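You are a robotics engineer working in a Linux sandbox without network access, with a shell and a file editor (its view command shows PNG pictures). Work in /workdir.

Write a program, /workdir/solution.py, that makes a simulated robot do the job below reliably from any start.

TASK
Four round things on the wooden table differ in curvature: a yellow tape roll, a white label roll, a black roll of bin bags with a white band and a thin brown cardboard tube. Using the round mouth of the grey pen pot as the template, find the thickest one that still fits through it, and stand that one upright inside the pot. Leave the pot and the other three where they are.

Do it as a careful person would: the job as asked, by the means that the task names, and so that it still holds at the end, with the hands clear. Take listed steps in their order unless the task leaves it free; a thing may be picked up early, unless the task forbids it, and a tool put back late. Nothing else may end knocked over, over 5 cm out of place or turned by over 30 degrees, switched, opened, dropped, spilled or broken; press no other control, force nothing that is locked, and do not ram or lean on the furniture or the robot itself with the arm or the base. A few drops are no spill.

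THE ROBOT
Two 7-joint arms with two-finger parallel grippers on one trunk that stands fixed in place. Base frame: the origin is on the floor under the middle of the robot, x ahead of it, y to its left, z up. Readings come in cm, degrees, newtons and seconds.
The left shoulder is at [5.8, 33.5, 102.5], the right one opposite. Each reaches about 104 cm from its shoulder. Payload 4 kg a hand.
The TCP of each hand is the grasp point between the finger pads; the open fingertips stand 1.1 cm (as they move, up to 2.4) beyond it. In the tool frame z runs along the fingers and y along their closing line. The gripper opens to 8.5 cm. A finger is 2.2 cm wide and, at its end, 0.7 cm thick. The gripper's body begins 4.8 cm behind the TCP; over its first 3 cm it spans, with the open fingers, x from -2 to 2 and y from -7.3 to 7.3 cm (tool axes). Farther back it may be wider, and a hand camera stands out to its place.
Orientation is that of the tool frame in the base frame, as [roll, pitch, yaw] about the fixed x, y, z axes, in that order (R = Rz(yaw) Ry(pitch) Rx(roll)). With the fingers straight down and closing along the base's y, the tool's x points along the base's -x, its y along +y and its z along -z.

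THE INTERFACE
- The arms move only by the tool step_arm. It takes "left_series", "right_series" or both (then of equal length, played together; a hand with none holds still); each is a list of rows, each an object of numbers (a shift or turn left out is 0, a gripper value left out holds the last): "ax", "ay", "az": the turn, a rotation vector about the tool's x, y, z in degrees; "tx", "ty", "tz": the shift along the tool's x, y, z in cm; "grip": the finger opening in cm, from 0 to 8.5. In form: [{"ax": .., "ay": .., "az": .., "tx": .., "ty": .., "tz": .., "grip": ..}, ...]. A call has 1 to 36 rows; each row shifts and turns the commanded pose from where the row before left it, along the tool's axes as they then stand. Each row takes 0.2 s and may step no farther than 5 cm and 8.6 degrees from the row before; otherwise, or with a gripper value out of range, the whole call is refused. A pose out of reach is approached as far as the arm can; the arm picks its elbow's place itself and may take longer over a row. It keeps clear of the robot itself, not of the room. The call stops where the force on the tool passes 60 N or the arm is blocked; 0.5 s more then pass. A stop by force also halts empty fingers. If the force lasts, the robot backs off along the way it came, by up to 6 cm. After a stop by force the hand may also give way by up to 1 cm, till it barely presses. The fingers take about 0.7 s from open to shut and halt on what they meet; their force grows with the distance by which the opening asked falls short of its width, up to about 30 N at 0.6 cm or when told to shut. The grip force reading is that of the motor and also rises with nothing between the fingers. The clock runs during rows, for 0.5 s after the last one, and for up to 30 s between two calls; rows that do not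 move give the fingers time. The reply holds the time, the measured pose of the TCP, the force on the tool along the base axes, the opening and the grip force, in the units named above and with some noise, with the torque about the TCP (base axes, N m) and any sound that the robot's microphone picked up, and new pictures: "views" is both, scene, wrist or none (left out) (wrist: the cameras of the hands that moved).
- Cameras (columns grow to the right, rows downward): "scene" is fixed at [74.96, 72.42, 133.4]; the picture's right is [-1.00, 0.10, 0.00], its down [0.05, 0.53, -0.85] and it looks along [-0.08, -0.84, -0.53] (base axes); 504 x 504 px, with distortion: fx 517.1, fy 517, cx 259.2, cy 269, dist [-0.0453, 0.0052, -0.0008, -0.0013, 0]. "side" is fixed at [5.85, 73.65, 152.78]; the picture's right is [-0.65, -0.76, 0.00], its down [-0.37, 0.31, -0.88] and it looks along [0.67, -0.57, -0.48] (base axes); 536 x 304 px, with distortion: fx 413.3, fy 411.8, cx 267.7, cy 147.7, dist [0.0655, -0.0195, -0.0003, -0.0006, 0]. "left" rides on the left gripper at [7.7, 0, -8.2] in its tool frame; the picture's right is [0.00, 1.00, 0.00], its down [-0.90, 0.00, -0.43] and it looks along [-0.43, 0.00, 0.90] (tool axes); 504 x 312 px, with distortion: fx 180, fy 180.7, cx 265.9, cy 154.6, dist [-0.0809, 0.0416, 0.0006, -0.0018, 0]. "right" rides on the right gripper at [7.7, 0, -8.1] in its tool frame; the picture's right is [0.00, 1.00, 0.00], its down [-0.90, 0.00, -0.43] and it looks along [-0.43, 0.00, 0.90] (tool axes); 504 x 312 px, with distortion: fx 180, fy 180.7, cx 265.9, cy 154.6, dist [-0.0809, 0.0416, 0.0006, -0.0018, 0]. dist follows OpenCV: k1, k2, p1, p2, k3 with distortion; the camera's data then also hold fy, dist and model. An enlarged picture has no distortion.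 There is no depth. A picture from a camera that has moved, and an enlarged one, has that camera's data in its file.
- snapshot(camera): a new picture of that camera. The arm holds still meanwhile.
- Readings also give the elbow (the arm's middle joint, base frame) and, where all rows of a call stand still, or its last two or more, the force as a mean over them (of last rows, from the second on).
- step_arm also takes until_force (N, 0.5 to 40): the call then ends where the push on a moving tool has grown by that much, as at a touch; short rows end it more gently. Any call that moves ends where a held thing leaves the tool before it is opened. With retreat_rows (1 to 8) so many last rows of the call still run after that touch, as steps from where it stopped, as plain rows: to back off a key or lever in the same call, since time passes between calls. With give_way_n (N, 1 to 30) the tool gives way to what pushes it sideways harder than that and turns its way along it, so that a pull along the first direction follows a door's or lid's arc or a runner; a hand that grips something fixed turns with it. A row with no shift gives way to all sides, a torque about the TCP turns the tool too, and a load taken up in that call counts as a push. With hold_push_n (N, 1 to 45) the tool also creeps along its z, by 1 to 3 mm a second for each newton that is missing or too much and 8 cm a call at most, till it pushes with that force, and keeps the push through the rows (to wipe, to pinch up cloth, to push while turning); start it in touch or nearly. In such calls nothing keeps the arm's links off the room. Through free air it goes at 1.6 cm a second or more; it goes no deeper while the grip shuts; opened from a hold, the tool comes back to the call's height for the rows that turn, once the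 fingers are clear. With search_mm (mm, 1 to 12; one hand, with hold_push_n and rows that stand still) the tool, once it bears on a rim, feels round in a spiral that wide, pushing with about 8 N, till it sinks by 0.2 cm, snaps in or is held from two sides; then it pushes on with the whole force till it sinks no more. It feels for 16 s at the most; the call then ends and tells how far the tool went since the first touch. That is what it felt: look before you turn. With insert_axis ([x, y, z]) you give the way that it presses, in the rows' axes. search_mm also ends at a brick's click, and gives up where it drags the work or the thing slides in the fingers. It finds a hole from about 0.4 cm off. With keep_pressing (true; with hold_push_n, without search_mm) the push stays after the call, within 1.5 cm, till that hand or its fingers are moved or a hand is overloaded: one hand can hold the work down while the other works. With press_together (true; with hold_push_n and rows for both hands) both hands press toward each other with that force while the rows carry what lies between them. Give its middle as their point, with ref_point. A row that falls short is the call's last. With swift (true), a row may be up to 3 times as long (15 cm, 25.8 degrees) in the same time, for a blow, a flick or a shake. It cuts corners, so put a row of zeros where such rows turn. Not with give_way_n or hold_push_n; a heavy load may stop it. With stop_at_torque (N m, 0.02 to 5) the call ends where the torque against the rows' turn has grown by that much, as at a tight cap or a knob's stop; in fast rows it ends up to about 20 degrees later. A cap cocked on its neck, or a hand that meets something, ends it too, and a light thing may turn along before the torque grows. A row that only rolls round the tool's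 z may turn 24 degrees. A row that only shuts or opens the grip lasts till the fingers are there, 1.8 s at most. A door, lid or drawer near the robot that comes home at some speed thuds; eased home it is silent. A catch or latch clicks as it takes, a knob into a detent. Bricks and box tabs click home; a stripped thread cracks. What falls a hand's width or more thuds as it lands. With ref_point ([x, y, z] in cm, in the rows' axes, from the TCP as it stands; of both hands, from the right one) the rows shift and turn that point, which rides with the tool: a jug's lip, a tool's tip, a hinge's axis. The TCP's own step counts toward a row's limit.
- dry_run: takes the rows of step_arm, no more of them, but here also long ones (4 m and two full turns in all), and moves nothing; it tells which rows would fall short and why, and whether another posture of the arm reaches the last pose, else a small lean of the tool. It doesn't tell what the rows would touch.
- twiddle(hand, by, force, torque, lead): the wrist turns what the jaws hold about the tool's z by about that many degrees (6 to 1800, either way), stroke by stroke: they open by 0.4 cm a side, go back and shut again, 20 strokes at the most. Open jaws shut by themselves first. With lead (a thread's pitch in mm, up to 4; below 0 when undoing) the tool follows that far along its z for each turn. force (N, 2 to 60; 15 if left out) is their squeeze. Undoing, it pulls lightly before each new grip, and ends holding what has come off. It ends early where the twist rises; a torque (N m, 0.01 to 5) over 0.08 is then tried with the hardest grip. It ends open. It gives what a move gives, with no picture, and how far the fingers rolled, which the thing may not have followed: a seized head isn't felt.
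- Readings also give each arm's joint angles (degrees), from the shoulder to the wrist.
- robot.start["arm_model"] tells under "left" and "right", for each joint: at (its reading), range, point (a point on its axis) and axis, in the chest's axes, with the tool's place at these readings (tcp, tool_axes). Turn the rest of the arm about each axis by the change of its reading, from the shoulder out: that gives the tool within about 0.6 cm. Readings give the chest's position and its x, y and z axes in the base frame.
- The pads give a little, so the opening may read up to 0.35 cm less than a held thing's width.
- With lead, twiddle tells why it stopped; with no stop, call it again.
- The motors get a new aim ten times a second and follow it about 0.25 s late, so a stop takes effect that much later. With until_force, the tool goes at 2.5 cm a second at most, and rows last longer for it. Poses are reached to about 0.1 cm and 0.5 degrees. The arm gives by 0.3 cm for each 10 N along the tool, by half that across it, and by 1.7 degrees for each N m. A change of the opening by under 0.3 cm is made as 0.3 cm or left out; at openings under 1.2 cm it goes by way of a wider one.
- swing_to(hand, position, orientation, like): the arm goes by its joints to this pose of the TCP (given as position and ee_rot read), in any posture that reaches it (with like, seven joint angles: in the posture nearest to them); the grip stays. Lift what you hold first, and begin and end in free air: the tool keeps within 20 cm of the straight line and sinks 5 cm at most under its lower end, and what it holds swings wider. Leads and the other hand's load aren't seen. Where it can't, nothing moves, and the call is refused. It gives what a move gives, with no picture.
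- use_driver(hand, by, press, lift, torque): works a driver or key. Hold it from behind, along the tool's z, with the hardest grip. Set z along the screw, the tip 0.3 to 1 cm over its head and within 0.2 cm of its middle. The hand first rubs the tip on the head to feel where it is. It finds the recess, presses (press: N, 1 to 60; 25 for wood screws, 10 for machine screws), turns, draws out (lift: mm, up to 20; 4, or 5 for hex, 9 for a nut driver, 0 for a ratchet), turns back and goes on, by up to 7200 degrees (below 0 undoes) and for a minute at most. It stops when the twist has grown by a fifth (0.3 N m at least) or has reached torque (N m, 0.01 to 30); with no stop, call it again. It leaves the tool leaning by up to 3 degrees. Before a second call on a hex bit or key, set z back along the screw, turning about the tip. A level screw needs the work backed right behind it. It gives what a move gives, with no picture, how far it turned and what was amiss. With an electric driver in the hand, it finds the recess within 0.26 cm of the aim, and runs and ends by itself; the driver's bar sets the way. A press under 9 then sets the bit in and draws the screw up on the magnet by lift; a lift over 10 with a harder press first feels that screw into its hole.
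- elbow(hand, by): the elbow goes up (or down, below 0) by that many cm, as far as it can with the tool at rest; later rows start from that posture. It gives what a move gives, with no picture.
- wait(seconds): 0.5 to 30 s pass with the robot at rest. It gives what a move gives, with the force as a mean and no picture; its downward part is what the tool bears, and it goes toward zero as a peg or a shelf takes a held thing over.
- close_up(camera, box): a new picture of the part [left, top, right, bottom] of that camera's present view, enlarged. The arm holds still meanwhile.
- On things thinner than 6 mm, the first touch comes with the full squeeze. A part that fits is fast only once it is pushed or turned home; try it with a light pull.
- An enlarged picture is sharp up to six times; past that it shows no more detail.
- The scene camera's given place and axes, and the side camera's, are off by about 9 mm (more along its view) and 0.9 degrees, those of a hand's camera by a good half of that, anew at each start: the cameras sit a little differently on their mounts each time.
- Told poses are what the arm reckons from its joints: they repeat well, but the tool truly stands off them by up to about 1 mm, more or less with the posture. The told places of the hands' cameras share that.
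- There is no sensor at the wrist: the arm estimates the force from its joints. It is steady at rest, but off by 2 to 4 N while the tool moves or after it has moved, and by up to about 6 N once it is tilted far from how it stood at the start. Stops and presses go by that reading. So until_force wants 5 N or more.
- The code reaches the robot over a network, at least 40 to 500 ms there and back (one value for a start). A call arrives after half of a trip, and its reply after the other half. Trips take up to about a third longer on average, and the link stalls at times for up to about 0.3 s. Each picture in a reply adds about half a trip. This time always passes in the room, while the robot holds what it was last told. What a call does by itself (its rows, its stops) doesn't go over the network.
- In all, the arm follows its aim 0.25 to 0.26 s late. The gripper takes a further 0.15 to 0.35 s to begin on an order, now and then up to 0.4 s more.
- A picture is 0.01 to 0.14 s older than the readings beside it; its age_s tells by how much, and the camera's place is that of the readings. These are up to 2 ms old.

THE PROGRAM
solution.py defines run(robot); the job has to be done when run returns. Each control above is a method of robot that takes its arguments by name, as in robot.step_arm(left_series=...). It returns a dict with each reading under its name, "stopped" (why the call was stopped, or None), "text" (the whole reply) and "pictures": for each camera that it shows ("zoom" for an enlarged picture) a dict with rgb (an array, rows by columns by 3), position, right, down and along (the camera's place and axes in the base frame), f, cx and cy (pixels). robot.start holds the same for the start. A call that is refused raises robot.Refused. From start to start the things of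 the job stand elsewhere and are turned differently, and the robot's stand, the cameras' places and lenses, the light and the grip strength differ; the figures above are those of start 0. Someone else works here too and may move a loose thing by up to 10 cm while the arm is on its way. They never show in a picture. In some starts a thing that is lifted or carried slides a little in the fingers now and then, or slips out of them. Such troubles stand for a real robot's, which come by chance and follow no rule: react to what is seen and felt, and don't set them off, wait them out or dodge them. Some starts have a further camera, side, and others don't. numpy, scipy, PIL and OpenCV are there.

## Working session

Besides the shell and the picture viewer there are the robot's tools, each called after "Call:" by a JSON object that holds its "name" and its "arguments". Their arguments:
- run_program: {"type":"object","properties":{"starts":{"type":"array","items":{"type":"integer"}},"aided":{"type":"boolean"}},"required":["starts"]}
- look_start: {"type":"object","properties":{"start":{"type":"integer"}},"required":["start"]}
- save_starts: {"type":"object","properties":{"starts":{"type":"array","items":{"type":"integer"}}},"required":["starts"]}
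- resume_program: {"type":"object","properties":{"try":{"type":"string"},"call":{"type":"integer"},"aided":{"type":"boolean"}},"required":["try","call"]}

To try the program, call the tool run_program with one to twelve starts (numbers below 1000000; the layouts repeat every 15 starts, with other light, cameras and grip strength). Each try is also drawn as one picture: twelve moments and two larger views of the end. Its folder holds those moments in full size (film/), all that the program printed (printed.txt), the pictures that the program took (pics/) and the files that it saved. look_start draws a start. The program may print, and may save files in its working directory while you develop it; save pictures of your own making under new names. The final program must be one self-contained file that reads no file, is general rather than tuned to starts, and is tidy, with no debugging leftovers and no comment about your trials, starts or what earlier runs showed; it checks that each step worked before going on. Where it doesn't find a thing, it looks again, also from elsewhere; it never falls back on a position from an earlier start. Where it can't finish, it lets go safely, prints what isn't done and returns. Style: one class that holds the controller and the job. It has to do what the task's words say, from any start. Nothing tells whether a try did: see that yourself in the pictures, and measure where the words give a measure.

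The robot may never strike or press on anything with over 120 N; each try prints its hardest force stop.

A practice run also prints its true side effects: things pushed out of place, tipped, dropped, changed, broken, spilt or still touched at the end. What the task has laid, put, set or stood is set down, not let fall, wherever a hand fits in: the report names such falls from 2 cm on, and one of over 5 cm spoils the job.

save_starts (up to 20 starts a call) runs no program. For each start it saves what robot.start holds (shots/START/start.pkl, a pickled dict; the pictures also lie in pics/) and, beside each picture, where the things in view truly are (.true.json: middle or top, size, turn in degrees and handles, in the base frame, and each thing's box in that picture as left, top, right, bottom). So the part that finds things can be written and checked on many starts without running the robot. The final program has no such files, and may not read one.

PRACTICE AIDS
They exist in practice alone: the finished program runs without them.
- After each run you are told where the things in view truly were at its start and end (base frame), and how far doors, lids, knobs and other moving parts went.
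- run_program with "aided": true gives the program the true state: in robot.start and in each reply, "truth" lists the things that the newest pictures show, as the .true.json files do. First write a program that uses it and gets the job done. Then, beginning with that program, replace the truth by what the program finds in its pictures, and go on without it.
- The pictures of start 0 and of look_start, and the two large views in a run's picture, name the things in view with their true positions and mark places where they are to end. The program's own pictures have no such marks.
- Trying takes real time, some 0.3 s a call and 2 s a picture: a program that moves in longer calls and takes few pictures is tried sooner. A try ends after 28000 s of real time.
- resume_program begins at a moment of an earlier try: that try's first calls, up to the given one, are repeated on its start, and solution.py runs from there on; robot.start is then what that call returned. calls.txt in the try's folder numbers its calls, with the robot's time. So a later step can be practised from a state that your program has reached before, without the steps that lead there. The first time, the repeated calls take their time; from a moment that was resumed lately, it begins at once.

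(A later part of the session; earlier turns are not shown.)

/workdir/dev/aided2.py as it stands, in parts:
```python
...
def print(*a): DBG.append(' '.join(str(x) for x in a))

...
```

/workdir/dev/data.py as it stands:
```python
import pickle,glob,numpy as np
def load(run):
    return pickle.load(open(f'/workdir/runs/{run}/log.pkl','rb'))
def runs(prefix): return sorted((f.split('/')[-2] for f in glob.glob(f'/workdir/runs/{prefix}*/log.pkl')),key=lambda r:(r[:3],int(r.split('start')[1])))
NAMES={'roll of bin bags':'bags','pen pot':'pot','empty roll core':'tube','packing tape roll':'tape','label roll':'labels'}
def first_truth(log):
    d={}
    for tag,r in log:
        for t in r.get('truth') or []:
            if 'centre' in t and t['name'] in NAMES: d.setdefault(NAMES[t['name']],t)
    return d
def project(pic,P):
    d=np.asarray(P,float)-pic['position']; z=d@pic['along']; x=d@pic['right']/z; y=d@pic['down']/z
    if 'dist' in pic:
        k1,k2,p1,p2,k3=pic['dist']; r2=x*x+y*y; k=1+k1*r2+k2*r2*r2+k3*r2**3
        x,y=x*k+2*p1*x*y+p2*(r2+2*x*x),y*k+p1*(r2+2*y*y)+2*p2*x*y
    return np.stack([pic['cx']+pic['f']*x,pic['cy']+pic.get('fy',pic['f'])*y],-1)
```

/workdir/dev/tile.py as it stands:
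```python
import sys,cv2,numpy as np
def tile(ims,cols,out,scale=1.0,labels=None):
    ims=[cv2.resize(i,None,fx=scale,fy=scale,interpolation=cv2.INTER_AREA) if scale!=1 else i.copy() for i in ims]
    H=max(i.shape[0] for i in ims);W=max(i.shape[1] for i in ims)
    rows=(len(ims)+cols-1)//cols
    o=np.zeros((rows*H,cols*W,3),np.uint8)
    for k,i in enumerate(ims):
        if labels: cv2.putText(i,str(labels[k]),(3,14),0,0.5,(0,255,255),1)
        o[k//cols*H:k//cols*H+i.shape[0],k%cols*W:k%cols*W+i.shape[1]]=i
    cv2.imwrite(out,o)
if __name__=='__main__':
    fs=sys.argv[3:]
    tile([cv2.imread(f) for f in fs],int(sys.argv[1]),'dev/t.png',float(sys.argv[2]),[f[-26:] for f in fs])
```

```bash
cd /workdir && sed -n 1,330p src/d_job.py
```

```text
# ---------------------------------------------------------------------------- the job

class PotFitter:
    """Drives the robot through the job. A step that goes wrong raises RuntimeError."""

    def __init__(self, robot):
        self.robot = robot
        self.readings = dict(robot.start)
        self.arms = {hand: arm_geometry(robot.start, hand) for hand in SIDE}
        self.fixes = {hand: np.zeros(6) for hand in SIDE}   # corrections of the camera mounts
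        self.wide = {}                                      # each hand's latest whole view
        self.table = USUAL_TABLE_HEIGHT
        self.table_corners = None
        self.things = {}
        self.mouth = None
        self.chosen = None
        self.worker = None                                  # the hand that is away from its lookout
        self.held = None                                    # the held roll, in the tool frame

    # ------------------------------------------------------------------ moving

    def call(self, control, **arguments):
        reply = getattr(self.robot, control)(**arguments)
        self.readings.update(reply)
        return reply

    def pose(self, hand):
        angles = self.readings[f"{hand}_ee_rot"]
        return (np.array(self.readings[f"{hand}_position"], float),
                Rotation.from_euler("xyz", angles, degrees=True).as_matrix())

    def opening(self, hand):
        return self.readings[f"{hand}_width"]

    def holds_roll(self):
        return self.held is not None and abs(self.opening(self.worker) - 2 * self.held.radius) < 0.7

    def check_hold(self, stop=None):
        if self.held is not None and (not self.holds_roll() or "left the tool" in (stop or "")):
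            raise RuntimeError("the roll slipped out of the fingers")

    def play(self, hand, poses, speed, **options):
        """Run the hand through the poses once; tell why it stopped, if it did."""
        rows = way_rows([self.pose(hand), *poses], speed)
        for first in range(0, len(rows), 36):
            stop = self.call("step_arm", **{f"{hand}_series": rows[first:first + 36]}, **options)["stopped"]
            self.check_hold(stop)
            if stop:
                return stop
        return None

    def move(self, hand, *poses, speed=15.0):
        """Go through the poses and make sure that the last is reached."""
        poses = list(poses)
        for _ in range(4):
            stop = self.play(hand, poses, speed)
            position, axes = self.pose(hand)
            askew = np.degrees(Rotation.from_matrix(axes.T @ poses[-1][1]).magnitude())
            if not stop and np.linalg.norm(position - poses[-1][0]) < 0.4 and askew < 1.5:
                return
            if (stop and "force" in stop) or np.linalg.norm(self.readings[f"{hand}_contact_force"]) > 20:
                raise RuntimeError(f"the {hand} hand met something")
            self.call("wait", seconds=0.5)
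            nearest = np.argmin([np.linalg.norm(pose[0] - position) for pose in poses])
            poses, speed = poses[nearest:] if stop else poses[-1:], max(speed / 2, 1.0)
        raise RuntimeError(f"the {hand} hand fell short of its pose")

    def lift(self, rise):
        """Raise the working hand; an outstretched arm can only do so slowly."""
        position, axes = self.pose(self.worker)
        reach = level_distance(position, self.arms[self.worker].shoulder)
        self.move(self.worker, (position + rise * UP, axes), speed=np.interp(reach, [93, 97], [8.0, 1.2]))

    def swing(self, hand, pose, like):
        angles = Rotation.from_matrix(pose[1]).as_euler("xyz", degrees=True)
        goal = dict(hand=hand, position=pose[0].tolist(), orientation=angles.tolist())
        try:
            self.call("swing_to", like=like.tolist(), **goal)
        except self.robot.Refused:
            position, axes = self.pose(hand)
            nearer = position + 8 * unit(self.lookout(hand)[0] + 10 * UP - position)
            self.play(hand, [(nearer, axes)], 15.0)
            self.call("swing_to", like=like.tolist(), **goal)
        if np.linalg.norm(self.pose(hand)[0] - pose[0]) > 3:
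            raise RuntimeError(f"the {hand} arm did not finish its swing")

    def set_fingers(self, opening):
        self.call("step_arm", **{f"{self.worker}_series": [{"grip": opening}]})

    def lookout(self, hand, variant=0):
        """A pose from which the hand's camera overlooks the table."""
        x, y, z, heading, pitch = ((45, 30, 120, 32, 36), (56, 17, 124, 0, 48),
                                   (54, 42, 122, 50, 46), (42, 22, 122, -5, 52))[variant % 4]
        return np.array([x, SIDE[hand] * y, z], float), tool_axes(-SIDE[hand] * heading, pitch)

    def to_lookouts(self, variant=0):
        for hand in sorted(SIDE, key=lambda name: name != self.worker):
            pose = self.lookout(hand, variant)
            if np.linalg.norm(self.pose(hand)[0] - pose[0]) > 1:
                self.swing(hand, pose, joint_angles(self.arms[hand], *pose, 0, False))
        self.worker = None

    # ------------------------------------------------------------------ looking

    def screens(self, camera):
        """The hands and forearms, as far as they can block this camera's view."""
        parts = []
        for hand, arm in self.arms.items():
            position, axes = self.pose(hand)
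            parts.append((position, axes, hand_boxes(self.opening(hand))[:-1 if hand == camera else None]))
            wrist = position - arm.hand * axes[:, 2]
            along = unit(self.readings[f"{hand}_elbow"] - wrist)
            parts.append((wrist, np.column_stack([*across(along), along]), np.array([[[-4, -4, 0], [4, 4, arm.fore]]])))
        return parts

    def picture(self, hand, body=None):
        """A whole view of a hand's camera, or a close-up of a body; None if that shows nothing."""
        if body is None:
            picture = self.call("snapshot", camera=hand)["pictures"][hand]
        else:
            wide = self.wide[hand]
            if wide is None or not in_sight(wide, skin(body, 3)).any():
                return None
            pixels = project(wide, skin(changed(body, radius=body.radius + 2.5, length=body.length + 4)))
            low, high = np.maximum(pixels.min(axis=0), 0), np.minimum(pixels.max(axis=0), wide.size)
            if min(high - low) < 12:
                return None
            box = np.r_[low, high].astype(int).tolist()
            picture = self.call("close_up", camera=hand, box=box)["pictures"]["zoom"]
        view = make_view(picture, hand, self.screens(hand))
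        view = view and remounted(view, self.fixes[hand])
        if body is None:
            self.wide[hand] = view
        return view

    def pictures(self, hands, body=None):
        return [view for view in (self.picture(hand, body) for hand in hands) if view]

    def survey(self):
        """Measure all things, the table and the camera mounts.

        Each camera looks once from under its hand and once from over it, which tells the errors
        of its mount apart from the places of the things.
        """
        for hand, side in SIDE.items():
            position, axes = self.pose(hand)
            raised = at_height(position, max(position[2], USUAL_TABLE_HEIGHT + HOVER_HEIGHT + 4))
            from_under = np.array([54.0, side * 24.0, 121.0]), tool_axes(-side * 25.0, 62.0, False)
            self.play(hand, [(raised, axes), from_under], 18.0)
        shapes = {kind: Record(kind=kind, radius=look.radius, length=look.length) for kind, look in KINDS.items()}
        bodies, sightings, latest = {}, [], {}
        for look in range(5):
            if look:
                self.to_lookouts(look - 1)
            wide = self.pictures(SIDE)
            for kind, body in spot_things(wide, shapes, self.table).items() if wide else ():
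                if kind not in latest or np.linalg.norm(bodies[latest[kind]].centre - body.centre) > 4.5:
                    latest[kind] = (kind, look)
                bodies[latest[kind]] = body
                sightings += [(latest[kind], changed(view, look=look)) for view in self.pictures(SIDE, body)]
            if not look:
                continue
            bodies, fixes, self.table = fit_scene(bodies, sightings, self.table)
            seen = {key: [] for key in bodies}
            for key, view in sightings:
                view = remounted(view, fixes[view.hand])
                if agreement(bodies[key], view) > 0.5:
                    seen[key].append(view)
            confirmed = {key[0]: key for key in bodies if len(seen[key]) >= 2}
            if len(confirmed) == len(KINDS):
                break
        self.fixes = fixes
        self.things = {kind: bodies[confirmed[kind]] for kind in KINDS if kind in confirmed}
        for kind in KINDS.keys() - confirmed.keys():
            print(f"The {KINDS[kind].name} was not found.")
        if "pot" not in confirmed:
            raise RuntimeError("there is no mouth to compare the things with")
        self.mouth = mouth_diameter(self.things["pot"], seen[confirmed["pot"]])
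        self.to_lookouts()
        self.table_corners = table_outline(self.pictures(SIDE), self.table)

    def choose(self):
        """The thickest thing that passes through the pot's mouth."""
        widths = {kind: 2 * body.radius for kind, body in self.things.items() if kind != "pot"}
        print(f"The mouth is {self.mouth:.1f} cm wide; "
              + ", ".join(f"the {KINDS[kind].name} {width:.1f}" for kind, width in widths.items()) + ".")
        fitting = [kind for kind, width in widths.items() if width < self.mouth]
        if not fitting:
            raise RuntimeError("none of the things found fits through the mouth")
        self.chosen = max(fitting, key=widths.get)
        print(f"The thickest that fits is the {KINDS[self.chosen].name}.")
        if self.roll.length < self.things["pot"].length + GRIP_DEPTH + 2:
            raise RuntimeError("it is too short to be held while it is stood in the pot")

    @property
    def roll(self):
        """The chosen thing as it was last seen, in the base frame."""
        if self.held is None:
            return self.things[self.chosen]
        position, axes = self.pose(self.worker)
        return changed(self.held, centre=position + axes @ self.held.centre, axis=axes @ self.held.axis)

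    @property
    def others(self):
        return [body for kind, body in self.things.items() if kind != self.chosen]

    @property
    def watchers(self):
        return [hand for hand in SIDE if hand != self.worker]

    def confirm(self, guess, own_views=()):
        """The thing's exact pose near a guess, from close-ups; None if it is not there."""
        views = self.pictures(self.watchers, guess) + list(own_views)
        if not views:
            return None
        fits = [fit_pose(guess, views, 2.5, self.table)]
        if guess.kind == self.chosen and len(views) > 1:
            fits.append(fit_pose(fit_pose(guess, views, 2.5), views, 1.0))
        scores = np.array([[agreement(body, view) for view in views] for body in fits])
        credible = scores.max(axis=1) > 0.5
        best = np.argmax(credible + scores.mean(axis=1) - 0.1 * np.arange(len(fits)))
        return fits[best] if credible[best] else None

    def watch_others(self):
        """Follow up any of the other things that shows in a new place; tell if one did."""
        views = self.pictures(self.watchers)
        shapes = {body.kind: body for body in self.others}
        moved = False
        for kind, guess in spot_things(views, shapes, self.table, [self.roll]).items() if views else ():
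            known = shapes[kind]
            vacant = all(gap_to(body, guess.centre) > 0 for body in self.others if body.kind != kind)
            if guess.score > 0.5 and vacant and 1.8 < level_distance(guess.centre, known.centre) < 16:
                self.things[kind] = self.confirm(known) or self.confirm(guess) or known
                moved |= level_distance(self.things[kind].centre, known.centre) > 1
        return moved

    def watch_pot(self):
        self.things["pot"] = self.confirm(self.things["pot"]) or self.things["pot"]

    def find_roll(self):
        """Find the roll anew, from other lookouts if need be."""
        for variant in range(4):
            self.to_lookouts(variant)
            views = self.pictures(SIDE)
            guesses = list(spot_things(views, {self.chosen: self.roll}, self.table).values()) if views else []
            potted = at_height(self.things["pot"].centre, self.table + self.roll.length / 2)
            for guess in guesses + [changed(self.roll, centre=potted, axis=UP)]:
                roll = self.confirm(guess)
                if roll:
                    self.things[self.chosen] = head_first(roll, self.roll)
                    self.to_lookouts()
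                    self.watch_others()
                    self.watch_pot()
                    return
        raise RuntimeError("the roll is nowhere to be seen")

    def take_as_held(self, roll):
        position, axes = self.pose(self.worker)
        self.held = changed(roll, centre=(roll.centre - position) @ axes, axis=roll.axis @ axes)

    def grip_left(self):
        """How much of the held roll is above the middle of the finger pads."""
        return self.held.centre @ self.held.axis + self.held.length / 2

    def watch_held(self):
        """See how the roll sits in the fingers: it may have slid along itself or pivoted."""
        roll = self.roll
        position, axes = self.pose(self.worker)
        roomy = changed(roll, centre=roll.centre - 2 * roll.axis, length=roll.length + 4)
        views = self.pictures([self.worker]) + self.pictures(self.watchers, roomy)

        def support(body):
            return agreement(body, *views)

        def shifted(slide, pivot):
            pivoted = turn(axes[:, 1], pivot)
            return changed(roll, centre=position + pivoted @ (roll.centre - slide * roll.axis - position),
                           axis=pivoted @ roll.axis)

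        best = fit_pose(roll, views, 0.5, lean=0.001)
        for stride, pivots, lean in ((0.3, [0], 0.001), (0.5, range(-30, 31, 3), 0.3)):
            if support(best) > 0.75:
                break
            changes = itertools.product(np.arange(-2.0, self.grip_left() + 1.0, stride), pivots)
            guesses = sorted((shifted(*change) for change in changes), key=support)[-4:]
            fitted = max((fit_pose(guess, views, 1.0, lean=lean) for guess in guesses), key=support)
            if support(fitted) > support(best) + 0.08:
                best = fitted
        if support(best) < 0.35:
            self.call("wait", seconds=0.5)
            self.check_hold()
            raise RuntimeError("the roll cannot be made out in the fingers")
        self.take_as_held(best)

    def headway(self):
        """The height of the roll's lowest point over the table."""
        return self.roll.centre[2] - half_height(self.roll) - self.table

    def roll_is_potted(self):
        pot = self.things["pot"]
        return (level_distance(foot(self.roll), pot.centre) < self.mouth / 2
                and self.headway() < 2 and tilt(self.roll) < 8)

    # ------------------------------------------------------------------ planning

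    def route(self, hand, start, spot):
        """The way over the table to a spot, or else to where beside the pot a fall does least harm."""
        pot, shoulder = self.things["pot"], self.arms[hand].shoulder
        goals, drawbacks = [spot], [0.0]
        if spot is None:
            away = bearing(start - pot.centre) + np.arange(0, 360, 20)
            goals = (pot.centre + (pot.radius + self.roll.radius + BESIDE_POT) * direction(away))[:, :2]
            gap, edge = room_round(goals, [body for body in self.others if body is not pot], self.table_corners)
            drawbacks = 25 * (ramp(gap, 22, 4) + ramp(edge, 22, 4) + ramp(level_distance(goals, shoulder), 72, 95))
        return find_route(start[:2], goals, drawbacks, self.roll.radius, self.others, self.table_corners, shoulder)

    def free_spot(self, near, room=14.0):
        """A spot close by with that much room round it, or as much as there is."""
        spots = near[:2] + np.array(list(itertools.product(np.arange(-16.0, 17, 2), repeat=2)))
        gap, edge = room_round(spots, self.others, self.table_corners)
        return spots[np.argmax(np.minimum(np.minimum(gap, edge), room) - 0.45 * level_distance(spots, near))]

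    def merit(self, hand, positions, axes, swivel, flip):
        """How well the arm follows ways [..., pose] while clear of the other hand; bad below 0."""
        arm = self.arms[hand]
        watcher = self.lookout(OTHER[hand])[0]
        apart = np.min([np.linalg.norm(positions - back * axes[..., 2] - watcher, axis=-1).min(axis=-1)
                        for back in (0, arm.hand / 2, arm.hand)], axis=0)
        room = ease(arm, joint_angles(arm, positions, axes, swivel, flip))
        return np.minimum(np.minimum(room, 3 * (apart - 17)), 22)
```

```bash
cd /workdir && sed -n 330,800p src/d_job.py
```

```text
        return np.minimum(np.minimum(room, 3 * (apart - 17)), 22)

    def way_in(self, grasp, axes):
        """Positions [..., pose] of the hover, the last look and the grasp."""
        stand_off = grasp - STAND_OFF * axes[..., 2]
        rise = self.table + HOVER_HEIGHT - stand_off[..., 2:]
        hover = stand_off + rise * (UP - 0.35 * unit(stand_off * [1, 1, 0]))
        return np.stack([hover, stand_off, np.broadcast_to(grasp, hover.shape)], axis=-2)

    def plan_carry(self, spot=None):
        """The best hand and grasp for carrying the standing roll into the pot or to a spot."""
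        roll, pot = self.roll, self.things["pot"]
        goal = pot.centre[:2] if spot is None else spot
        high = pot.length + RIM_CLEARANCE if spot is None else CARRY_HEIGHT
        skews = np.array(list(itertools.product(range(-90, 91, 15), repeat=2)), float)
        plans = []
        for hand in SIDE:
            shoulder, watcher = self.arms[hand].shoulder, self.lookout(OTHER[hand])[0]
            route = self.route(hand, roll.centre, spot).spots[::4]
            spots = np.array([route[0], *route, route[-1], goal, goal])
            rises = np.r_[0, np.full(len(route), CARRY_HEIGHT), high, high, 0]
            share = np.r_[0, np.linspace(0, 1, len(route)), 1, 1, 1]
            headings = bearing(spots - shoulder[:2]) + skews[:, :1] * (1 - share) + skews[:, 1:] * share
            hiding = ramp(np.abs(wrap(headings - bearing(spots - watcher[:2]))), 35, 10).max(axis=1)
            cost = (0.08 * np.abs(skews).sum(axis=1) + 0.05 * np.abs(skews[:, 0] - skews[:, 1]) + 10 * hiding
                    + 1.5 * np.maximum(level_distance(spots[[0, -1]], shoulder) - 92, 0).sum())
            for pitch in range(5, 46, 5):
                axes = tool_axes(headings, pitch)
                carried = np.column_stack([spots, foot(roll)[2] + rises + roll.length - grip_depth(roll, pitch)])
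                positions = np.concatenate([self.way_in(carried[0], axes[:, 0])[:, :2],
                                            np.broadcast_to(carried, (*headings.shape, 3)),
                                            self.way_in(carried[-1], axes[:, -1])[:, 1::-1]], axis=1)
                axes = axes[:, [0, 0, *range(len(spots)), -1, -1]]
                merits = self.merit(hand, positions, axes, 0, True)
                plans += [Record(hand=hand, positions=positions[i], axes=axes[i], swivel=0, flip=True, spot=spot,
                                 opening=OPEN, skew=skews[i, 1], worth=merits[i] - cost[i] - 0.25 * abs(pitch - 20))
                          for i in np.flatnonzero(merits > 0)]
        return self.first_clear(plans)

    def grasps_from_above(self, askew):
        """The ways in which the fingers can straddle the fallen roll, clear of the table and the things.

        Fingers that stand askew swing the roll into line as they shut.
        """
        roll = self.roll
        opening = OPEN if askew else min(OPEN, 2 * roll.radius + 2.2)
        places = [(0.0, pitch) for pitch in (0, 10, 20, 30)]
        places += [(roll.length / 2 - grip_depth(roll, pitch), pitch) for pitch in (10, 25, 40, 48, 56, 64, 72)]
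        for end, (offset, pitch), lean, camera in itertools.product((1, -1), places, (-24, -12, 0, 12, 24), (1, -1)):
            axis = end * roll.axis
            inward = turn(axis, lean) @ unit(axis * axis[2] - UP)
            closing = np.cross(inward, axis)
            axes = np.column_stack([camera * axis, camera * closing, inward])
            axes = turn(UP, askew) @ turn(closing, -pitch) @ axes
            position = roll.centre + offset * axis
            depth = max(hand_depth(axes, width) for width in (opening, 2 * roll.radius))
            shy = max(0.0, self.table + 0.4 + depth - position[2]) / -inward[2]
            position = position - shy * inward
            way = self.way_in(position, axes)
            if shy < 1.4 and hand_clearance(way, axes, opening, self.others) > 0.4:
                yield Record(way=way, axes=axes, opening=opening, cost=0.15 * abs(lean) + 0.1 * abs(pitch - 20))

    def plan_turning(self, spots, upright, askew=0):
        """The best hand and grasp for turning the fallen roll and setting it down at one of the spots."""
        roll = self.roll
        share, spins = np.linspace(0, 1, 10), np.arange(-180, 181, 20)
        rise = np.degrees(np.arccos(roll.axis[2])) - (0 if upright else 90)
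        turns = np.array([[turn(UP, spin * part) @ turn(np.cross(roll.axis, UP), rise * part) for part in share]
                          for spin in spins] * len(spots))
        goals, spins = np.repeat(spots, len(spins), axis=0), np.tile(spins, len(spots))
        lines = turns @ roll.axis
        centres = np.zeros(lines.shape)
        centres[..., :2] = goals[:, None] + (1 - share[:, None]) ** 2 * (roll.centre[:2] - goals[:, None])
        centres[..., 2] = [self.table + CARRY_HEIGHT + half_height(changed(roll, axis=line)) for line in lines[0]]
        cores = centres[:, :, None] + lines[:, :, None] * np.linspace(-0.45, 0.45, 9)[:, None] * roll.length
        cores[:, 0] = cores[:, -1] - CARRY_HEIGHT * UP
        gaps = np.min([gap_to(thing, cores) for thing in self.others], axis=(0, 3)) - roll.radius
        cost = 0.03 * np.abs(spins) + 10 * ramp(gaps[:, 0], 7, 0) + 60 * ramp(gaps.min(axis=1), 2, -1)
        if not upright:
            cost += 20 * np.abs(lines[:, -1, 0] + 0.4)   # crosswise, with its head nearer, it is easiest to right
        plans = []
        for grasp in self.grasps_from_above(askew):
            axes = (turns @ grasp.axes)[:, [0, 0, 0, *range(len(share)), -1, -1, -1]]
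            carried = centres + turns @ (grasp.way[-1] - roll.centre)
            way_out = self.way_in(carried[:, -1] - CARRY_HEIGHT * UP, axes[:, -1])[:, ::-1]
            if axes[0, -1, 2, 2] > -0.08 or way_out[0, 0, 2] - hand_depth(axes[0, -1], grasp.opening) < self.table:
                continue
            positions = np.concatenate([np.broadcast_to(grasp.way, way_out.shape), carried, way_out], axis=1)
            for hand, swivel, flip in itertools.product(SIDE, (-25, 0, 25, 50), (False, True)):
                if self.merit(hand, grasp.way, axes[0, :3], swivel, flip) > 0:
                    merits = self.merit(hand, positions, axes, swivel, flip)
                    worth = np.where(merits > 0, merits - cost - grasp.cost - 0.05 * abs(swivel), -np.inf)
                    plans += [Record(hand=hand, positions=positions[i], axes=axes[i], swivel=swivel, flip=flip,
                                     spot=goals[i], opening=grasp.opening, worth=worth[i])
                              for i in np.argsort(-worth)[:3] if worth[i] > -35]
        return self.first_clear(plans)

    def plan_righting(self):
        """Stand the fallen roll up; where neither arm can, first lay it down closer to the robot."""
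        roll = self.roll
        closer = [self.free_spot(arm.shoulder + EASY_REACH * direction(bearing(roll.centre - arm.shoulder)))
                  for arm in self.arms.values()]
        plan = self.plan_turning([self.free_spot(roll.centre), *closer], True)
        for askew in (0, 14, -14, 28, -28):
            plan = plan or self.plan_turning(closer, False, askew)
        return plan

    def plan_next(self):
        """The next handling: into the pot, or up on its foot, or to where the other hand reaches it."""
        if tilt(self.roll) > 20:
            return self.plan_righting()
        return self.plan_carry() or self.plan_carry(self.free_spot(np.array([EASY_REACH + 8, 0.0])))

    def first_clear(self, plans):
        """The worthiest plan in which the hand keeps off the other things."""
        plans = sorted(plans, key=lambda plan: -plan.worth)[:600]
        close = None
        for plan in plans:
            gap = hand_clearance(plan.positions, plan.axes, plan.opening, self.others)
            if gap > 1.2:
                return plan
            if gap > 0.4 and close is None:
                close = plan
        return close

    # ------------------------------------------------------------------ handling

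    def grasp(self, plan):
        """Close in on the roll, following it if it is moved, and grip it."""
        hand, axes, planned = plan.hand, plan.axes[0], self.roll
        hover, stand_off, grasp = plan.positions[:3]
        self.worker = hand
        self.swing(hand, (hover, axes), joint_angles(self.arms[hand], hover, axes, plan.swivel, plan.flip))
        if abs(self.opening(hand) - plan.opening) > 0.3:
            self.set_fingers(plan.opening)
        for position, speed in ((stand_off, 15.0), (grasp, 7.0), (grasp, 3.0)):
            roll = self.confirm(self.roll, self.pictures([hand]))
            if roll is None or abs(roll.axis @ planned.axis) < np.cos(np.radians(8)):
                raise RuntimeError("the roll is no longer where it was")
            self.things[self.chosen] = roll
            if speed > 3 and self.watch_others():
                raise RuntimeError("one of the things has been moved")
            goal = position + roll.centre - planned.centre
            if np.linalg.norm(goal - self.pose(hand)[0]) > 0.3:
                self.move(hand, (goal, axes), speed=speed)
        self.set_fingers(0.0)
        self.take_as_held(roll)
        between_pads = np.array([1.0, 0.0, 1.0])
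        self.held = changed(self.held, centre=self.held.centre * between_pads, axis=unit(self.held.axis * between_pads))
        if not self.holds_roll():
            raise RuntimeError("the fingers did not close on the roll")

    def holding_pose(self, spot, height, heading=None):
        """The tool pose at which the held roll is upright with its foot at this spot and height."""
        axes = self.pose(self.worker)[1]
        axes = turn(np.cross(self.roll.axis, UP), np.degrees(np.arccos(min(1.0, self.roll.axis[2])))) @ axes
        if heading is not None:
            axes = turn(UP, heading - bearing(axes[:, 2])) @ axes
        return at_height(spot, height) - axes @ foot(self.held), axes

    def carry(self, plan):
        """Take the roll low over the table and round the other things, in legs with a look after each."""
        hand, shoulder = self.worker, self.arms[self.worker].shoulder
        self.lift(CARRY_HEIGHT)
        for _ in range(12):
            self.watch_held()
            if self.grip_left() < GRIP_DEPTH / 2:
                raise RuntimeError("the roll has slid down in the fingers")
            self.watch_others()
            route = self.route(hand, foot(self.roll), plan.spot)
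            position, axes = self.pose(hand)
            skew = wrap(bearing(axes[:, 2]) - bearing(position - shoulder))
            if route.covered[-1] < 1.5 and abs(plan.skew - skew) < 5:
                return
            height = self.table + CARRY_HEIGHT
            if not route.open:
                height = max(thing.centre[2] + half_height(thing) for thing in self.others) + RIM_CLEARANCE
            if height - foot(self.roll)[2] > 1.5:
                self.lift(height - foot(self.roll)[2])
            count = int(np.ceil(len(route.spots) / np.ceil(route.covered[-1] / 18 + 0.01)))
            headings = bearing(route.spots - shoulder[:2]) + np.linspace(skew, plan.skew, len(route.spots))
            self.move(hand, *[self.holding_pose(spot, height, heading)
                              for spot, heading in zip(route.spots[1:count], headings[1:])], speed=9.0)
        raise RuntimeError("the roll did not get to its place")

    def bring_over_pot(self):
        """Raise the roll above the rim and line its foot up with the mouth."""
        for _ in range(8):
            pot = self.things["pot"]
            rim = pot.centre[2] + pot.length / 2
            off = level_distance(foot(self.roll), pot.centre)
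            if off < 0.25 and tilt(self.roll) < 2:
                return
            if foot(self.roll)[2] < rim + (0.7 if off < 1.5 else RIM_CLEARANCE - 1):
                self.lift(rim + RIM_CLEARANCE - foot(self.roll)[2])
                self.watch_others()
            else:
                self.move(self.worker, self.holding_pose(pot.centre, foot(self.roll)[2]), speed=10.0)
            self.watch_pot()
            self.watch_held()
        raise RuntimeError("the roll could not be lined up with the mouth")

    def touch_down(self):
        position, axes = self.pose(self.worker)
        self.play(self.worker, [(position - (self.headway() + 0.7) * UP, axes)], 4.0, until_force=7)

    def lower(self):
        """Lower the roll until it bears; tell if it got down to the table's level."""
        for _ in range(3):
            before = self.headway()
            self.touch_down()
            self.watch_held()
            if self.headway() < 1.5:
                return True
            if before - self.headway() < 0.5:
                break
        return False

    def stand_in_pot(self):
        for _ in range(3):
            self.bring_over_pot()
            if self.lower():
                return
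            self.lift(2.0)
            self.watch_pot()
            self.watch_held()
        raise RuntimeError("the roll does not go down into the pot")

    def set_on_table(self):
        if 2 < tilt(self.roll) < 45:
            self.move(self.worker, self.holding_pose(self.roll.centre, self.table + CARRY_HEIGHT), speed=8.0)
            self.watch_held()
        if not self.lower():
            raise RuntimeError("the roll does not go down onto the table")

    def turn_roll(self, plan):
        """Lift the fallen roll a little and turn it as planned."""
        self.lift(plan.positions[3][2] - plan.positions[2][2])
        self.move(self.worker, *zip(plan.positions[4:-3], plan.axes[4:-3]), speed=12.0)
        self.watch_held()

    def put_down(self):
        """Set down a roll that is still held after a step went wrong."""
        if tilt(self.roll) < 30:
            self.play(self.worker, [self.holding_pose(foot(self.roll), foot(self.roll)[2])], 6.0)
        roll = self.roll
        aside = at_height(self.free_spot(roll.centre, roll.radius + 2.5) - roll.centre[:2], 0.0)
        if aside.any() and gap_to(self.things["pot"], foot(roll) + UP) > 0:
            position, axes = self.pose(self.worker)
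            self.play(self.worker, [(position + 2 * UP, axes), (position + 2 * UP + aside, axes)], 6.0)
        self.touch_down()

    def withdraw(self):
        """Open the working hand and take it back and up, clear of everything."""
        if self.worker is None:
            return
        if self.held is not None:
            self.things[self.chosen], self.held = self.roll, None
            self.set_fingers(OPEN)
        position, axes = self.pose(self.worker)
        if position[2] < self.table + HOVER_HEIGHT - 1:
            hover, stand_off, _ = self.way_in(position, axes)
            self.play(self.worker, [(stand_off, axes)], 8.0)
            self.move(self.worker, (hover, axes))
        if self.opening(self.worker) < OPEN - 0.3:
            self.set_fingers(OPEN)

    def handle_roll(self, plan):
        self.grasp(plan)
        if tilt(self.roll) > 20:
            self.turn_roll(plan)
        else:
            self.carry(plan)
        if plan.spot is None:
            self.stand_in_pot()
        else:
            self.set_on_table()

    def attempt(self, step, *arguments):
        """Run a step; if it goes wrong, say why and tell so."""
        try:
            step(*arguments)
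        except (RuntimeError, self.robot.Refused) as trouble:
            print(f"Setback: {trouble}.")
            return False
        return True

    def run(self):
        if self.attempt(self.survey) and self.attempt(self.choose):
            for _ in range(MOST_HANDLINGS):
                plan = self.plan_next()
                if plan is None:
                    print("Setback: neither hand can take the roll where it is.")
                    break
                if not self.attempt(self.handle_roll, plan) and self.holds_roll():
                    self.attempt(self.put_down)
                self.attempt(self.withdraw)
                if not self.attempt(self.find_roll):
                    break
                if self.roll_is_potted():
                    print(f"Done: the {KINDS[self.chosen].name} stands upright in the pot.")
                    return
        print("Not done: nothing has been stood in the pot.")


def run(robot):
    PotFitter(robot).run()
```

```bash
cd /workdir && ls runs | tail -30; for p in 007 008; do for d in runs/${p}_*; do python3 - "$d" <<'E'
import sys
d=sys.argv[1]
L=open(d+'/dbg.txt').read().splitlines()
n=f=0; out=[]
for i,l in enumerate(L):
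    if l.startswith('> confirm <pot'):
        n+=1
        j=i+1
        while not L[j].startswith('< confirm'): j+=1
        if L[j].startswith('< confirm None'): f+=1; out.append(L[j].split('TRUE')[0][15:])
print(d,n,f,out)
E
done; done; cat dev/moved.py
```

```text
009_start126
009_start127
009_start128
009_start129
009_start131
009_start133
010_start120
010_start122
010_start126
010_start127
010_start128
010_start129
010_start133
010_start134
010_start136
010_start138
010_start140
010_start145
011_start126
011_start128
011_start133
011_start151
011_start152
011_start154
011_start155
011_start157
011_start161
011_start162
011_start163
011_start165
runs/007_start1 4 0 []
runs/007_start10 5 2 ['agree [] ', 'agree [] ']
runs/007_start11 5 0 []
runs/007_start13 7 2 ['agree [] ', 'agree [] ']
runs/007_start17 4 0 []
runs/007_start2 3 0 []
runs/007_start3 4 0 []
runs/007_start4 8 4 ['agree [] ', 'agree [] ', 'agree [0.38] ', 'agree [] ']
runs/007_start5 3 0 []
runs/007_start7 4 0 []
runs/007_start8 9 0 []
runs/007_start9 3 0 []
runs/008_start100 5 2 ['agree [] ', 'agree [] ']
runs/008_start101 4 0 []
runs/008_start102 5 2 ['agree [] ', 'agree [] ']
runs/008_start103 5 2 ['agree [0.] ', 'agree [] ']
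runs/008_start104 3 0 []
runs/008_start105 3 0 []
runs/008_start106 3 0 []
runs/008_start107 4 0 []
runs/008_start108 5 2 ['agree [] ', 'agree [] ']
runs/008_start109 3 0 []
runs/008_start110 3 0 []
runs/008_start111 5 2 ['agree [0.25] ', 'agree [] ']
import sys; sys.path.insert(0,'/workdir/dev')
from data import *
for r in sum((runs(p) for p in sys.argv[1:]),[]):
    log=load(r); first={}; said=set(); gripped=False
    for i,(c,rep) in enumerate(log):
        if min(rep.get('left_width',9),rep.get('right_width',9))<7: gripped=True
        for t in rep.get('truth') or []:
            if 'centre' not in t: continue
            n=t['name']; first.setdefault(n,t['centre'])
            if n=='roll of bin bags' and gripped: continue
            if np.linalg.norm(np.subtract(t['centre'],first[n]))>0.8 and n not in said:
                said.add(n); print(r,i,n,first[n],t['centre'])
```

```bash
cd /workdir && ls runs/008_* | head -30; d=$(ls -d runs/007_* | head -1); cat $d/printed.txt; cut -c1-220 $d/dbg.txt | head -90
```

```text
runs/008_start100:
calls.txt
dbg.txt
film
film.png
log.pkl
pics
printed.txt
solution.py
state.pkl

runs/008_start101:
calls.txt
dbg.txt
film
film.png
log.pkl
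pics
printed.txt
solution.py
state.pkl

runs/008_start102:
calls.txt
dbg.txt
film
film.png
log.pkl
pics
printed.txt
The mouth is 7.6 cm wide; the roll of bin bags 5.2, the label roll 8.2, the tape roll 10.7, the cardboard tube 3.0.
The thickest that fits is the roll of bin bags.
Setback: the roll has slid down in the fingers.
Done: the roll of bin bags stands upright in the pot.
> survey 
  #1 step_arm left t=3.2 [54.0, 23.99, 120.97] q=[38, 2, 30, 82, -4, 66, -175] F=[0.6, 1.4, 1.7] w=8.53  
  #2 step_arm right t=6.9 [54.04, -23.98, 120.98] q=[-39, 7, -56, 80, 8, 66, 175] F=[-1.0, -0.6, -0.2] w=8.53  
  #15 swing_to left t=24.1 [47.01, 29.98, 119.98] q=[-11, -16, 3, 110, -32, 48, 47] F=[0.9, 3.3, 2.9] w=8.53  
  #16 swing_to right t=31.4 [47.01, -29.98, 119.97] q=[-12, -16, 2, 110, -33, 48, 48] F=[0.4, -1.0, -0.6] w=8.53  
< survey None table 75.55 <bags [68.9  31.66 84.94] tilt 0.2 head 39> 5.19x18.84 <labels [107.49  -5.08  79.49] tilt 0.0 head -149> 8.18x7.86 <pot [ 82.07 -11.35  80.42] tilt 0.0 head 62> 8.06x9.72 <tape [107.1    9.86  
> plan_carry 
< plan_carry <plan left worth 14.2 grasp [68.9 31.7 89.4] z [ 0.64 -0.68 -0.34] end z [ 0.46 -0.82 -0.34] swivel 0 flip True spot None skew -30.0> 
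> grasp <plan left worth 14.2 grasp [68.9 31.7 89.4] z [ 0.64 -0.68 -0.34] end z [ 0.46 -0.82 -0.34] swivel 0 flip True spot None skew -30.0>
  #31 swing_to left t=47.4 [58.21, 35.88, 108.56] q=[-36, 24, 0, 109, 101, -72, -49] F=[3.9, 3.0, 5.7] w=8.53  
> confirm <bags [68.9  31.66 84.94] tilt 0.2 head 39> .
< confirm <bags [68.94 31.67 84.95] tilt 0.0 head 103> agree [0.97 0.86 0.97 0.86] TRUE ([68.8, 31.9, 84.9], 0)
  #35 step_arm left t=51.7 [62.52, 38.41, 92.76] q=[-37, 47, -1, 106, 94, -69, -29] F=[1.7, 3.0, 5.3] w=8.53  
> confirm <bags [68.94 31.67 84.95] tilt 0.0 head 103> .
< confirm <bags [68.96 31.72 84.93] tilt 0.0 head 132> agree [0.97 0.89 0.97 0.92] TRUE ([68.8, 31.9, 84.9], 0)
  #39 step_arm left t=56.4 [68.92, 31.74, 89.33] q=[-28, 53, -5, 101, 84, -61, -28] F=[1.1, 4.8, 4.1] w=8.53  
> confirm <bags [68.96 31.72 84.93] tilt 0.0 head 132> .
< confirm <bags [68.97 31.72 84.92] tilt 0.1 head 56> agree [0.84 0.59 0.87 0.7 ] TRUE ([68.8, 31.9, 84.9], 0)
  #42 step_arm left t=59.9 [68.92, 31.82, 89.32] q=[-28, 53, -4, 101, 84, -61, -28] F=[0.7, 5.0, 2.7] w=5.15  
> carry <plan left worth 14.2 grasp [68.9 31.7 89.4] z [ 0.64 -0.68 -0.34] end z [ 0.46 -0.82 -0.34] swivel 0 flip True spot None skew -30.0>
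> lift 4.5
  #43 step_arm left t=61.7 [68.89, 31.76, 93.83] q=[-28, 47, -4, 101, 87, -60, -34] F=[2.1, 4.7, 0.8] w=5.15  
> watch_held 
< watch_held None <bags [68.94 31.67 89.43] tilt 0.1 head -11> in tool [-4.09  0.01  1.62] agree 0.82 TRUE ([68.8, 31.8, 89.4], 0)
  #47 step_arm left t=67.0 [81.7, 18.71, 93.98] q=[-12, 56, -6, 77, 89, -50, -51] F=[0.0, 6.4, 6.8] w=5.08  
> watch_held 
< watch_held None <bags [80.35 19.81 85.16] tilt 1.9 head -27> in tool [-8.86  0.37  1.46] agree 0.86 TRUE ([80.4, 20.1, 85.0], 2)
! carry RuntimeError('the roll has slid down in the fingers')
> put_down 
  #50 step_arm left t=69.5 [81.2, 19.04, 93.99] q=[-13, 57, -8, 78, 86, -51, -46] F=[2.3, 3.0, 5.7] w=5.08  
  #51 step_arm left t=70.7 [81.2, 19.05, 93.99] q=[-13, 57, -8, 78, 86, -51, -46] F=[2.2, 2.8, 5.0] w=5.08  
  #52 step_arm left t=72.0 [81.22, 19.05, 93.98] q=[-13, 57, -8, 78, 86, -51, -46] F=[0.8, 3.6, 11.5] w=5.08  
> withdraw 
  #53 step_arm left t=74.0 [81.21, 19.06, 93.98] q=[-13, 57, -8, 78, 86, -51, -46] F=[2.6, 2.6, 4.6] w=8.53  
  #54 step_arm left t=76.8 [75.17, 26.35, 96.54] q=[-22, 50, -6, 88, 90, -58, -44] F=[2.7, 3.3, 3.5] w=8.53  
  #55 step_arm left t=78.9 [70.51, 24.73, 108.54] q=[-22, 34, -6, 94, 94, -59, -56] F=[2.7, 2.7, 3.1] w=8.53  
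> find_roll 
  #56 swing_to left t=87.2 [46.99, 30.01, 120.01] q=[-11, -16, 2, 110, -32, 48, 47] F=[1.2, 3.3, 3.8] w=8.53  
> confirm <bags [81.   20.   84.97] tilt 0.0 head 0>
< confirm <bags [80.25 20.23 84.94] tilt 0.1 head 19> agree [0.91 0.97 0.92 0.97] TRUE ([80.2, 20.4, 84.9], 0)
> confirm <pot [ 82.07 -11.35  80.42] tilt 0.0 head 62>
< confirm <pot [ 82.08 -11.33  80.4 ] tilt 0.0 head 60> agree [0.91 1.  ] TRUE ([82.0, -11.3, 80.3], 0)
> plan_carry 
< plan_carry <plan left worth 17.2 grasp [80.3 20.2 89.4] z [ 0.72 -0.61 -0.34] end z [ 0.46 -0.82 -0.34] swivel 0 flip True spot None skew -30.0> 
> grasp <plan left worth 17.2 grasp [80.3 20.2 89.4] z [ 0.72 -0.61 -0.34] end z [ 0.46 -0.82 -0.34] swivel 0 flip True spot None skew -30.0>
  #65 swing_to left t=98.2 [68.4, 24.56, 108.56] q=[-15, 26, -1, 107, 82, -50, -51] F=[1.1, 4.2, 5.1] w=8.53  
> confirm <bags [80.25 20.23 84.94] tilt 0.1 head 19> .
< confirm <bags [80.28 20.19 84.95] tilt 0.0 head 72> agree [0.96 0.87 0.96 0.89] TRUE ([80.2, 20.4, 84.9], 0)
  #69 step_arm left t=102.4 [73.06, 26.24, 92.76] q=[-16, 48, 0, 103, 69, -56, -28] F=[0.8, 4.1, 5.2] w=8.53  
> confirm <bags [80.28 20.19 84.95] tilt 0.0 head 72> .
< confirm <bags [80.32 20.25 84.93] tilt 0.0 head 51> agree [0.97 0.9  0.97 0.93] TRUE ([80.2, 20.4, 84.9], 0)
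  #73 step_arm left t=107.1 [80.35, 20.19, 89.35] q=[-8, 56, -3, 90, 64, -48, -31] F=[2.0, 4.2, 3.9] w=8.53  
> confirm <bags [80.32 20.25 84.93] tilt 0.0 head 51> .
< confirm <bags [80.31 20.24 84.92] tilt 0.1 head 49> agree [0.9  0.57 0.91 0.7 ] TRUE ([80.2, 20.4, 84.9], 0)
  #76 step_arm left t=110.4 [80.35, 20.24, 89.4] q=[-8, 56, -3, 90, 64, -48, -31] F=[2.6, 4.5, 4.4] w=5.15  
> carry <plan left worth 17.2 grasp [80.3 20.2 89.4] z [ 0.72 -0.61 -0.34] end z [ 0.46 -0.82 -0.34] swivel 0 flip True spot None skew -30.0>
> lift 4.5
  #77 step_arm left t=112.1 [80.4, 20.28, 93.88] q=[-9, 51, -3, 90, 68, -46, -37] F=[1.6, 4.1, 0.4] w=5.15  
> watch_held 
< watch_held None <bags [80.35 20.31 89.29] tilt 0.3 head -58> in tool [-4.33 -0.    1.52] agree 0.91 TRUE ([80.2, 20.4, 89.4], 0)
  #81 step_arm left t=116.5 [86.67, 10.46, 93.98] q=[0, 59, -3, 70, 78, -40, -53] F=[2.3, 2.9, 2.0] w=5.15  
> watch_held 
< watch_held None <bags [86.61 10.46 89.39] tilt 0.3 head 29> in tool [-4.33 -0.    1.52] agree 0.91 TRUE ([86.5, 10.6, 89.6], 0)
  #85 step_arm left t=120.8 [84.16, -0.95, 94.15] q=[7, 61, -5, 66, 82, -40, -56] F=[1.5, 4.8, 1.4] w=5.15  
> watch_held 
< watch_held None <bags [84.15 -0.88 89.63] tilt 0.5 head 148> in tool [-4.28 -0.04  1.46] agree 0.92 TRUE ([84.1, -0.8, 89.7], 0)
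> bring_over_pot 
> lift 9.045953060545969
  #89 step_arm left t=124.9 [84.18, -0.97, 103.21] q=[9, 53, -2, 63, 91, -40, -72] F=[1.7, 3.7, 2.2] w=5.15  
> confirm <pot [ 82.08 -11.33  80.4 ] tilt 0.0 head 60>
< confirm <pot [ 82.05 -11.34  80.41] tilt 0.0 head 75> agree [1.] TRUE ([82.0, -11.3, 80.3], 0)
> watch_held 
< watch_held None <bags [84.17 -0.88 98.65] tilt 0.3 head 150> in tool [-4.32 -0.04  1.45] agree 0.91 TRUE ([84.1, -0.8, 98.7], 0)
  #94 step_arm left t=129.3 [82.1, -11.39, 103.16] q=[18, 54, -2, 61, 90, -31, -75] F=[2.6, 4.5, 0.6] w=5.11  
> confirm <pot [ 82.05 -11.34  80.41] tilt 0.0 head 75>
< confirm <pot [ 82.05 -11.35  80.41] tilt 0.0 head 96> agree [0.85] TRUE ([82.0, -11.3, 80.3], 0)
> watch_held 
< watch_held None <bags [ 81.95 -11.2   98.63] tilt 0.2 head 48> in tool [-4.34  0.    1.33] agree 0.87 TRUE ([81.9, -11.2, 98.7], 0)
> lower [ 82.05 -11.35  80.41]
  #98 step_arm left t=137.6 [82.25, -11.61, 90.22] q=[16, 65, -7, 63, 72, -31, -49] F=[0.9, 2.7, 4.8] w=5.11 stopped in row 24 (left hand): the force on the tool changed by as much as  
> watch_held 
< watch_held None <bags [ 82.05 -11.51  85.37] tilt 0.8 head 63> in tool [-4.62  0.09  1.48] agree 0.57 TRUE ([82.1, -11.4, 85.3], 0)
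< lower True 
> withdraw 
  #101 step_arm left t=142.1 [82.25, -11.61, 90.22] q=[16, 65, -7, 63, 72, -31, -49] F=[0.7, 2.8, 4.7] w=8.53  
  #102 step_arm left t=144.8 [76.68, -3.92, 93.6] q=[10, 54, -7, 83, 66, -38, -38] F=[2.0, 3.1, 3.3] w=8.53  
  #103 step_arm left t=147.2 [71.64, -3.72, 108.63] q=[10, 36, -9, 88, 80, -33, -59] F=[2.3, 4.5, 3.7] w=8.53  
> find_roll 
  #104 swing_to left t=154.5 [46.99, 30.03, 120.0] q=[-11, -16, 2, 110, -33, 48, 47] F=[1.9, 3.4, 2.1] w=8.53  
> confirm <bags [ 83.   -11.    84.97] tilt 0.0 head 0>
```

```bash
cd /workdir && for d in runs/007_start10 runs/007_start4 runs/008_start102 runs/008_start108 runs/008_start111; do echo $d; grep -n -B3 "agree \[\]" $d/dbg.txt | cut -c1-170 | head -12; done; cat dev/logv.py dev/data.py
```

```text
runs/007_start10
29-> watch_held 
30-< watch_held None <bags [86.36  0.42 89.46] tilt 0.0 head -115> in tool [-4.43 -0.    0.73] agree 0.92 TRUE ([86.6, 0.5, 89.5], 0)
31-> confirm <pot [ 86.79 -22.21  80.27] tilt 0.0 head 57>
32:< confirm None agree [] TRUE ([87.1, -22.2, 80.3], 0)
33-> confirm <pot [ 84.   -22.    80.27] tilt 0.0 head 0>
34:< confirm None agree [] TRUE ([87.1, -22.2, 80.3], 0)
runs/007_start4
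62-> watch_held 
63-< watch_held None <bags [78.54  8.17 89.45] tilt 0.2 head 91> in tool [-4.4  -0.05  1.27] agree 0.90 TRUE ([78.6, 8.2, 89.5], 1)
64-> confirm <pot [ 80.22 -12.68  80.39] tilt 0.0 head 65>
65:< confirm None agree [] TRUE ([80.3, -12.6, 80.3], 0)
66-> confirm <pot [ 71.  -18.   80.4] tilt 0.0 head 0>
67:< confirm None agree [] TRUE ([80.3, -12.6, 80.3], 0)
--
71-> confirm <pot [ 80.22 -12.68  80.39] tilt 0.0 head 65>
72-< confirm None agree [0.38] TRUE ([80.3, -12.6, 80.3], 0)
73-> confirm <pot [ 72.  -24.   80.4] tilt 0.0 head 0>
74:< confirm None agree [] TRUE ([80.3, -12.6, 80.3], 0)
runs/008_start102
23-> watch_held 
24-< watch_held None <bags [85.8  11.85 89.49] tilt 0.6 head 108> in tool [-4.59  0.11  0.68] agree 0.94 TRUE ([85.9, 11.9, 89.4], 0)
25-> confirm <pot [ 91.71 -15.78  80.75] tilt 0.0 head 32>
26:< confirm None agree [] TRUE ([91.9, -15.7, 80.3], 0)
27-> confirm <pot [83.   -7.   80.73] tilt 0.0 head 0>
28:< confirm None agree [] TRUE ([91.9, -15.7, 80.3], 0)
runs/008_start108
23-> watch_held 
24-< watch_held None <bags [76.94 19.98 89.54] tilt 0.4 head 106> in tool [-4.06 -0.06  0.19] agree 0.76 TRUE ([77.1, 20.0, 89.4], 1)
25-> confirm <pot [80.64  9.39 80.2 ] tilt 0.1 head 81>
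26:< confirm None agree [] TRUE ([80.4, 9.5, 80.3], 0)
27-> confirm <pot [71.    2.   80.19] tilt 0.0 head 0>
28:< confirm None agree [] TRUE ([80.4, 9.5, 80.3], 0)
runs/008_start111
33-> confirm <pot [ 85.94 -16.34  80.47] tilt 0.0 head 76>
34-< confirm None agree [0.25] TRUE ([85.9, -16.2, 80.3], 0)
35-> confirm <pot [ 80.   -26.    80.46] tilt 0.0 head 0>
36:< confirm None agree [] TRUE ([85.9, -16.2, 80.3], 0)
import sys,pickle; sys.dont_write_bytecode=True
sys.path[:0]=['/workdir/dev']
import numpy as np, cv2
from sol import *
from tile import tile
def load(run):
    return pickle.load(open(f'/workdir/runs/{run}/log.pkl','rb'))
def state(run):
    return pickle.load(open(f'/workdir/runs/{run}/state.pkl','rb'))
def pic(log,i):
    (c,p),=log[i][1]['pictures'].items()
    return {**p,'rgb':cv2.imdecode(p['rgb'],1)}
def readings(log,i):
    R={}
    for c,r in log[:i+1]: R.update(r)
    return R
def hands(log,i):
    R=readings(log,i)
    return {h:(np.array(R[h+'_position']),Rotation.from_euler('xyz',R[h+'_ee_rot'],degrees=True).as_matrix(),R[h+'_width']) for h in SIDE}
def view(log,i,fixes=None):
    p=pic(log,i); H=hands(log,i)
    h=min(SIDE,key=lambda h:np.linalg.norm(H[h][0]+H[h][1]@[7.7,0,-8.2]-p['position']))
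    j=PotFitter(Record(start=log[0][1])); j.readings=readings(log,i); v=make_view(p,h,j.screens(h))
    if v and fixes: v=remounted(v,fixes[h])
    if v: v.rgb=p['rgb']
    return v
if __name__=='__main__':
    log=load(sys.argv[1]); idx=[int(a) for a in sys.argv[2:]]
    idx=[i for i in idx if log[i][1].get('pictures')]
    tile([pic(log,i)['rgb'][...,::-1] for i in idx],3,'/workdir/dev/t.png',1,[str(i) for i in idx])
import pickle,glob,numpy as np
def load(run):
    return pickle.load(open(f'/workdir/runs/{run}/log.pkl','rb'))
def runs(prefix): return sorted((f.split('/')[-2] for f in glob.glob(f'/workdir/runs/{prefix}*/log.pkl')),key=lambda r:(r[:3],int(r.split('start')[1])))
NAMES={'roll of bin bags':'bags','pen pot':'pot','empty roll core':'tube','packing tape roll':'tape','label roll':'labels'}
def first_truth(log):
    d={}
    for tag,r in log:
        for t in r.get('truth') or []:
            if 'centre' in t and t['name'] in NAMES: d.setdefault(NAMES[t['name']],t)
    return d
def project(pic,P):
    d=np.asarray(P,float)-pic['position']; z=d@pic['along']; x=d@pic['right']/z; y=d@pic['down']/z
    if 'dist' in pic:
        k1,k2,p1,p2,k3=pic['dist']; r2=x*x+y*y; k=1+k1*r2+k2*r2*r2+k3*r2**3
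        x,y=x*k+2*p1*x*y+p2*(r2+2*x*x),y*k+p1*(r2+2*y*y)+2*p2*x*y
    return np.stack([pic['cx']+pic['f']*x,pic['cy']+pic.get('fy',pic['f'])*y],-1)
```

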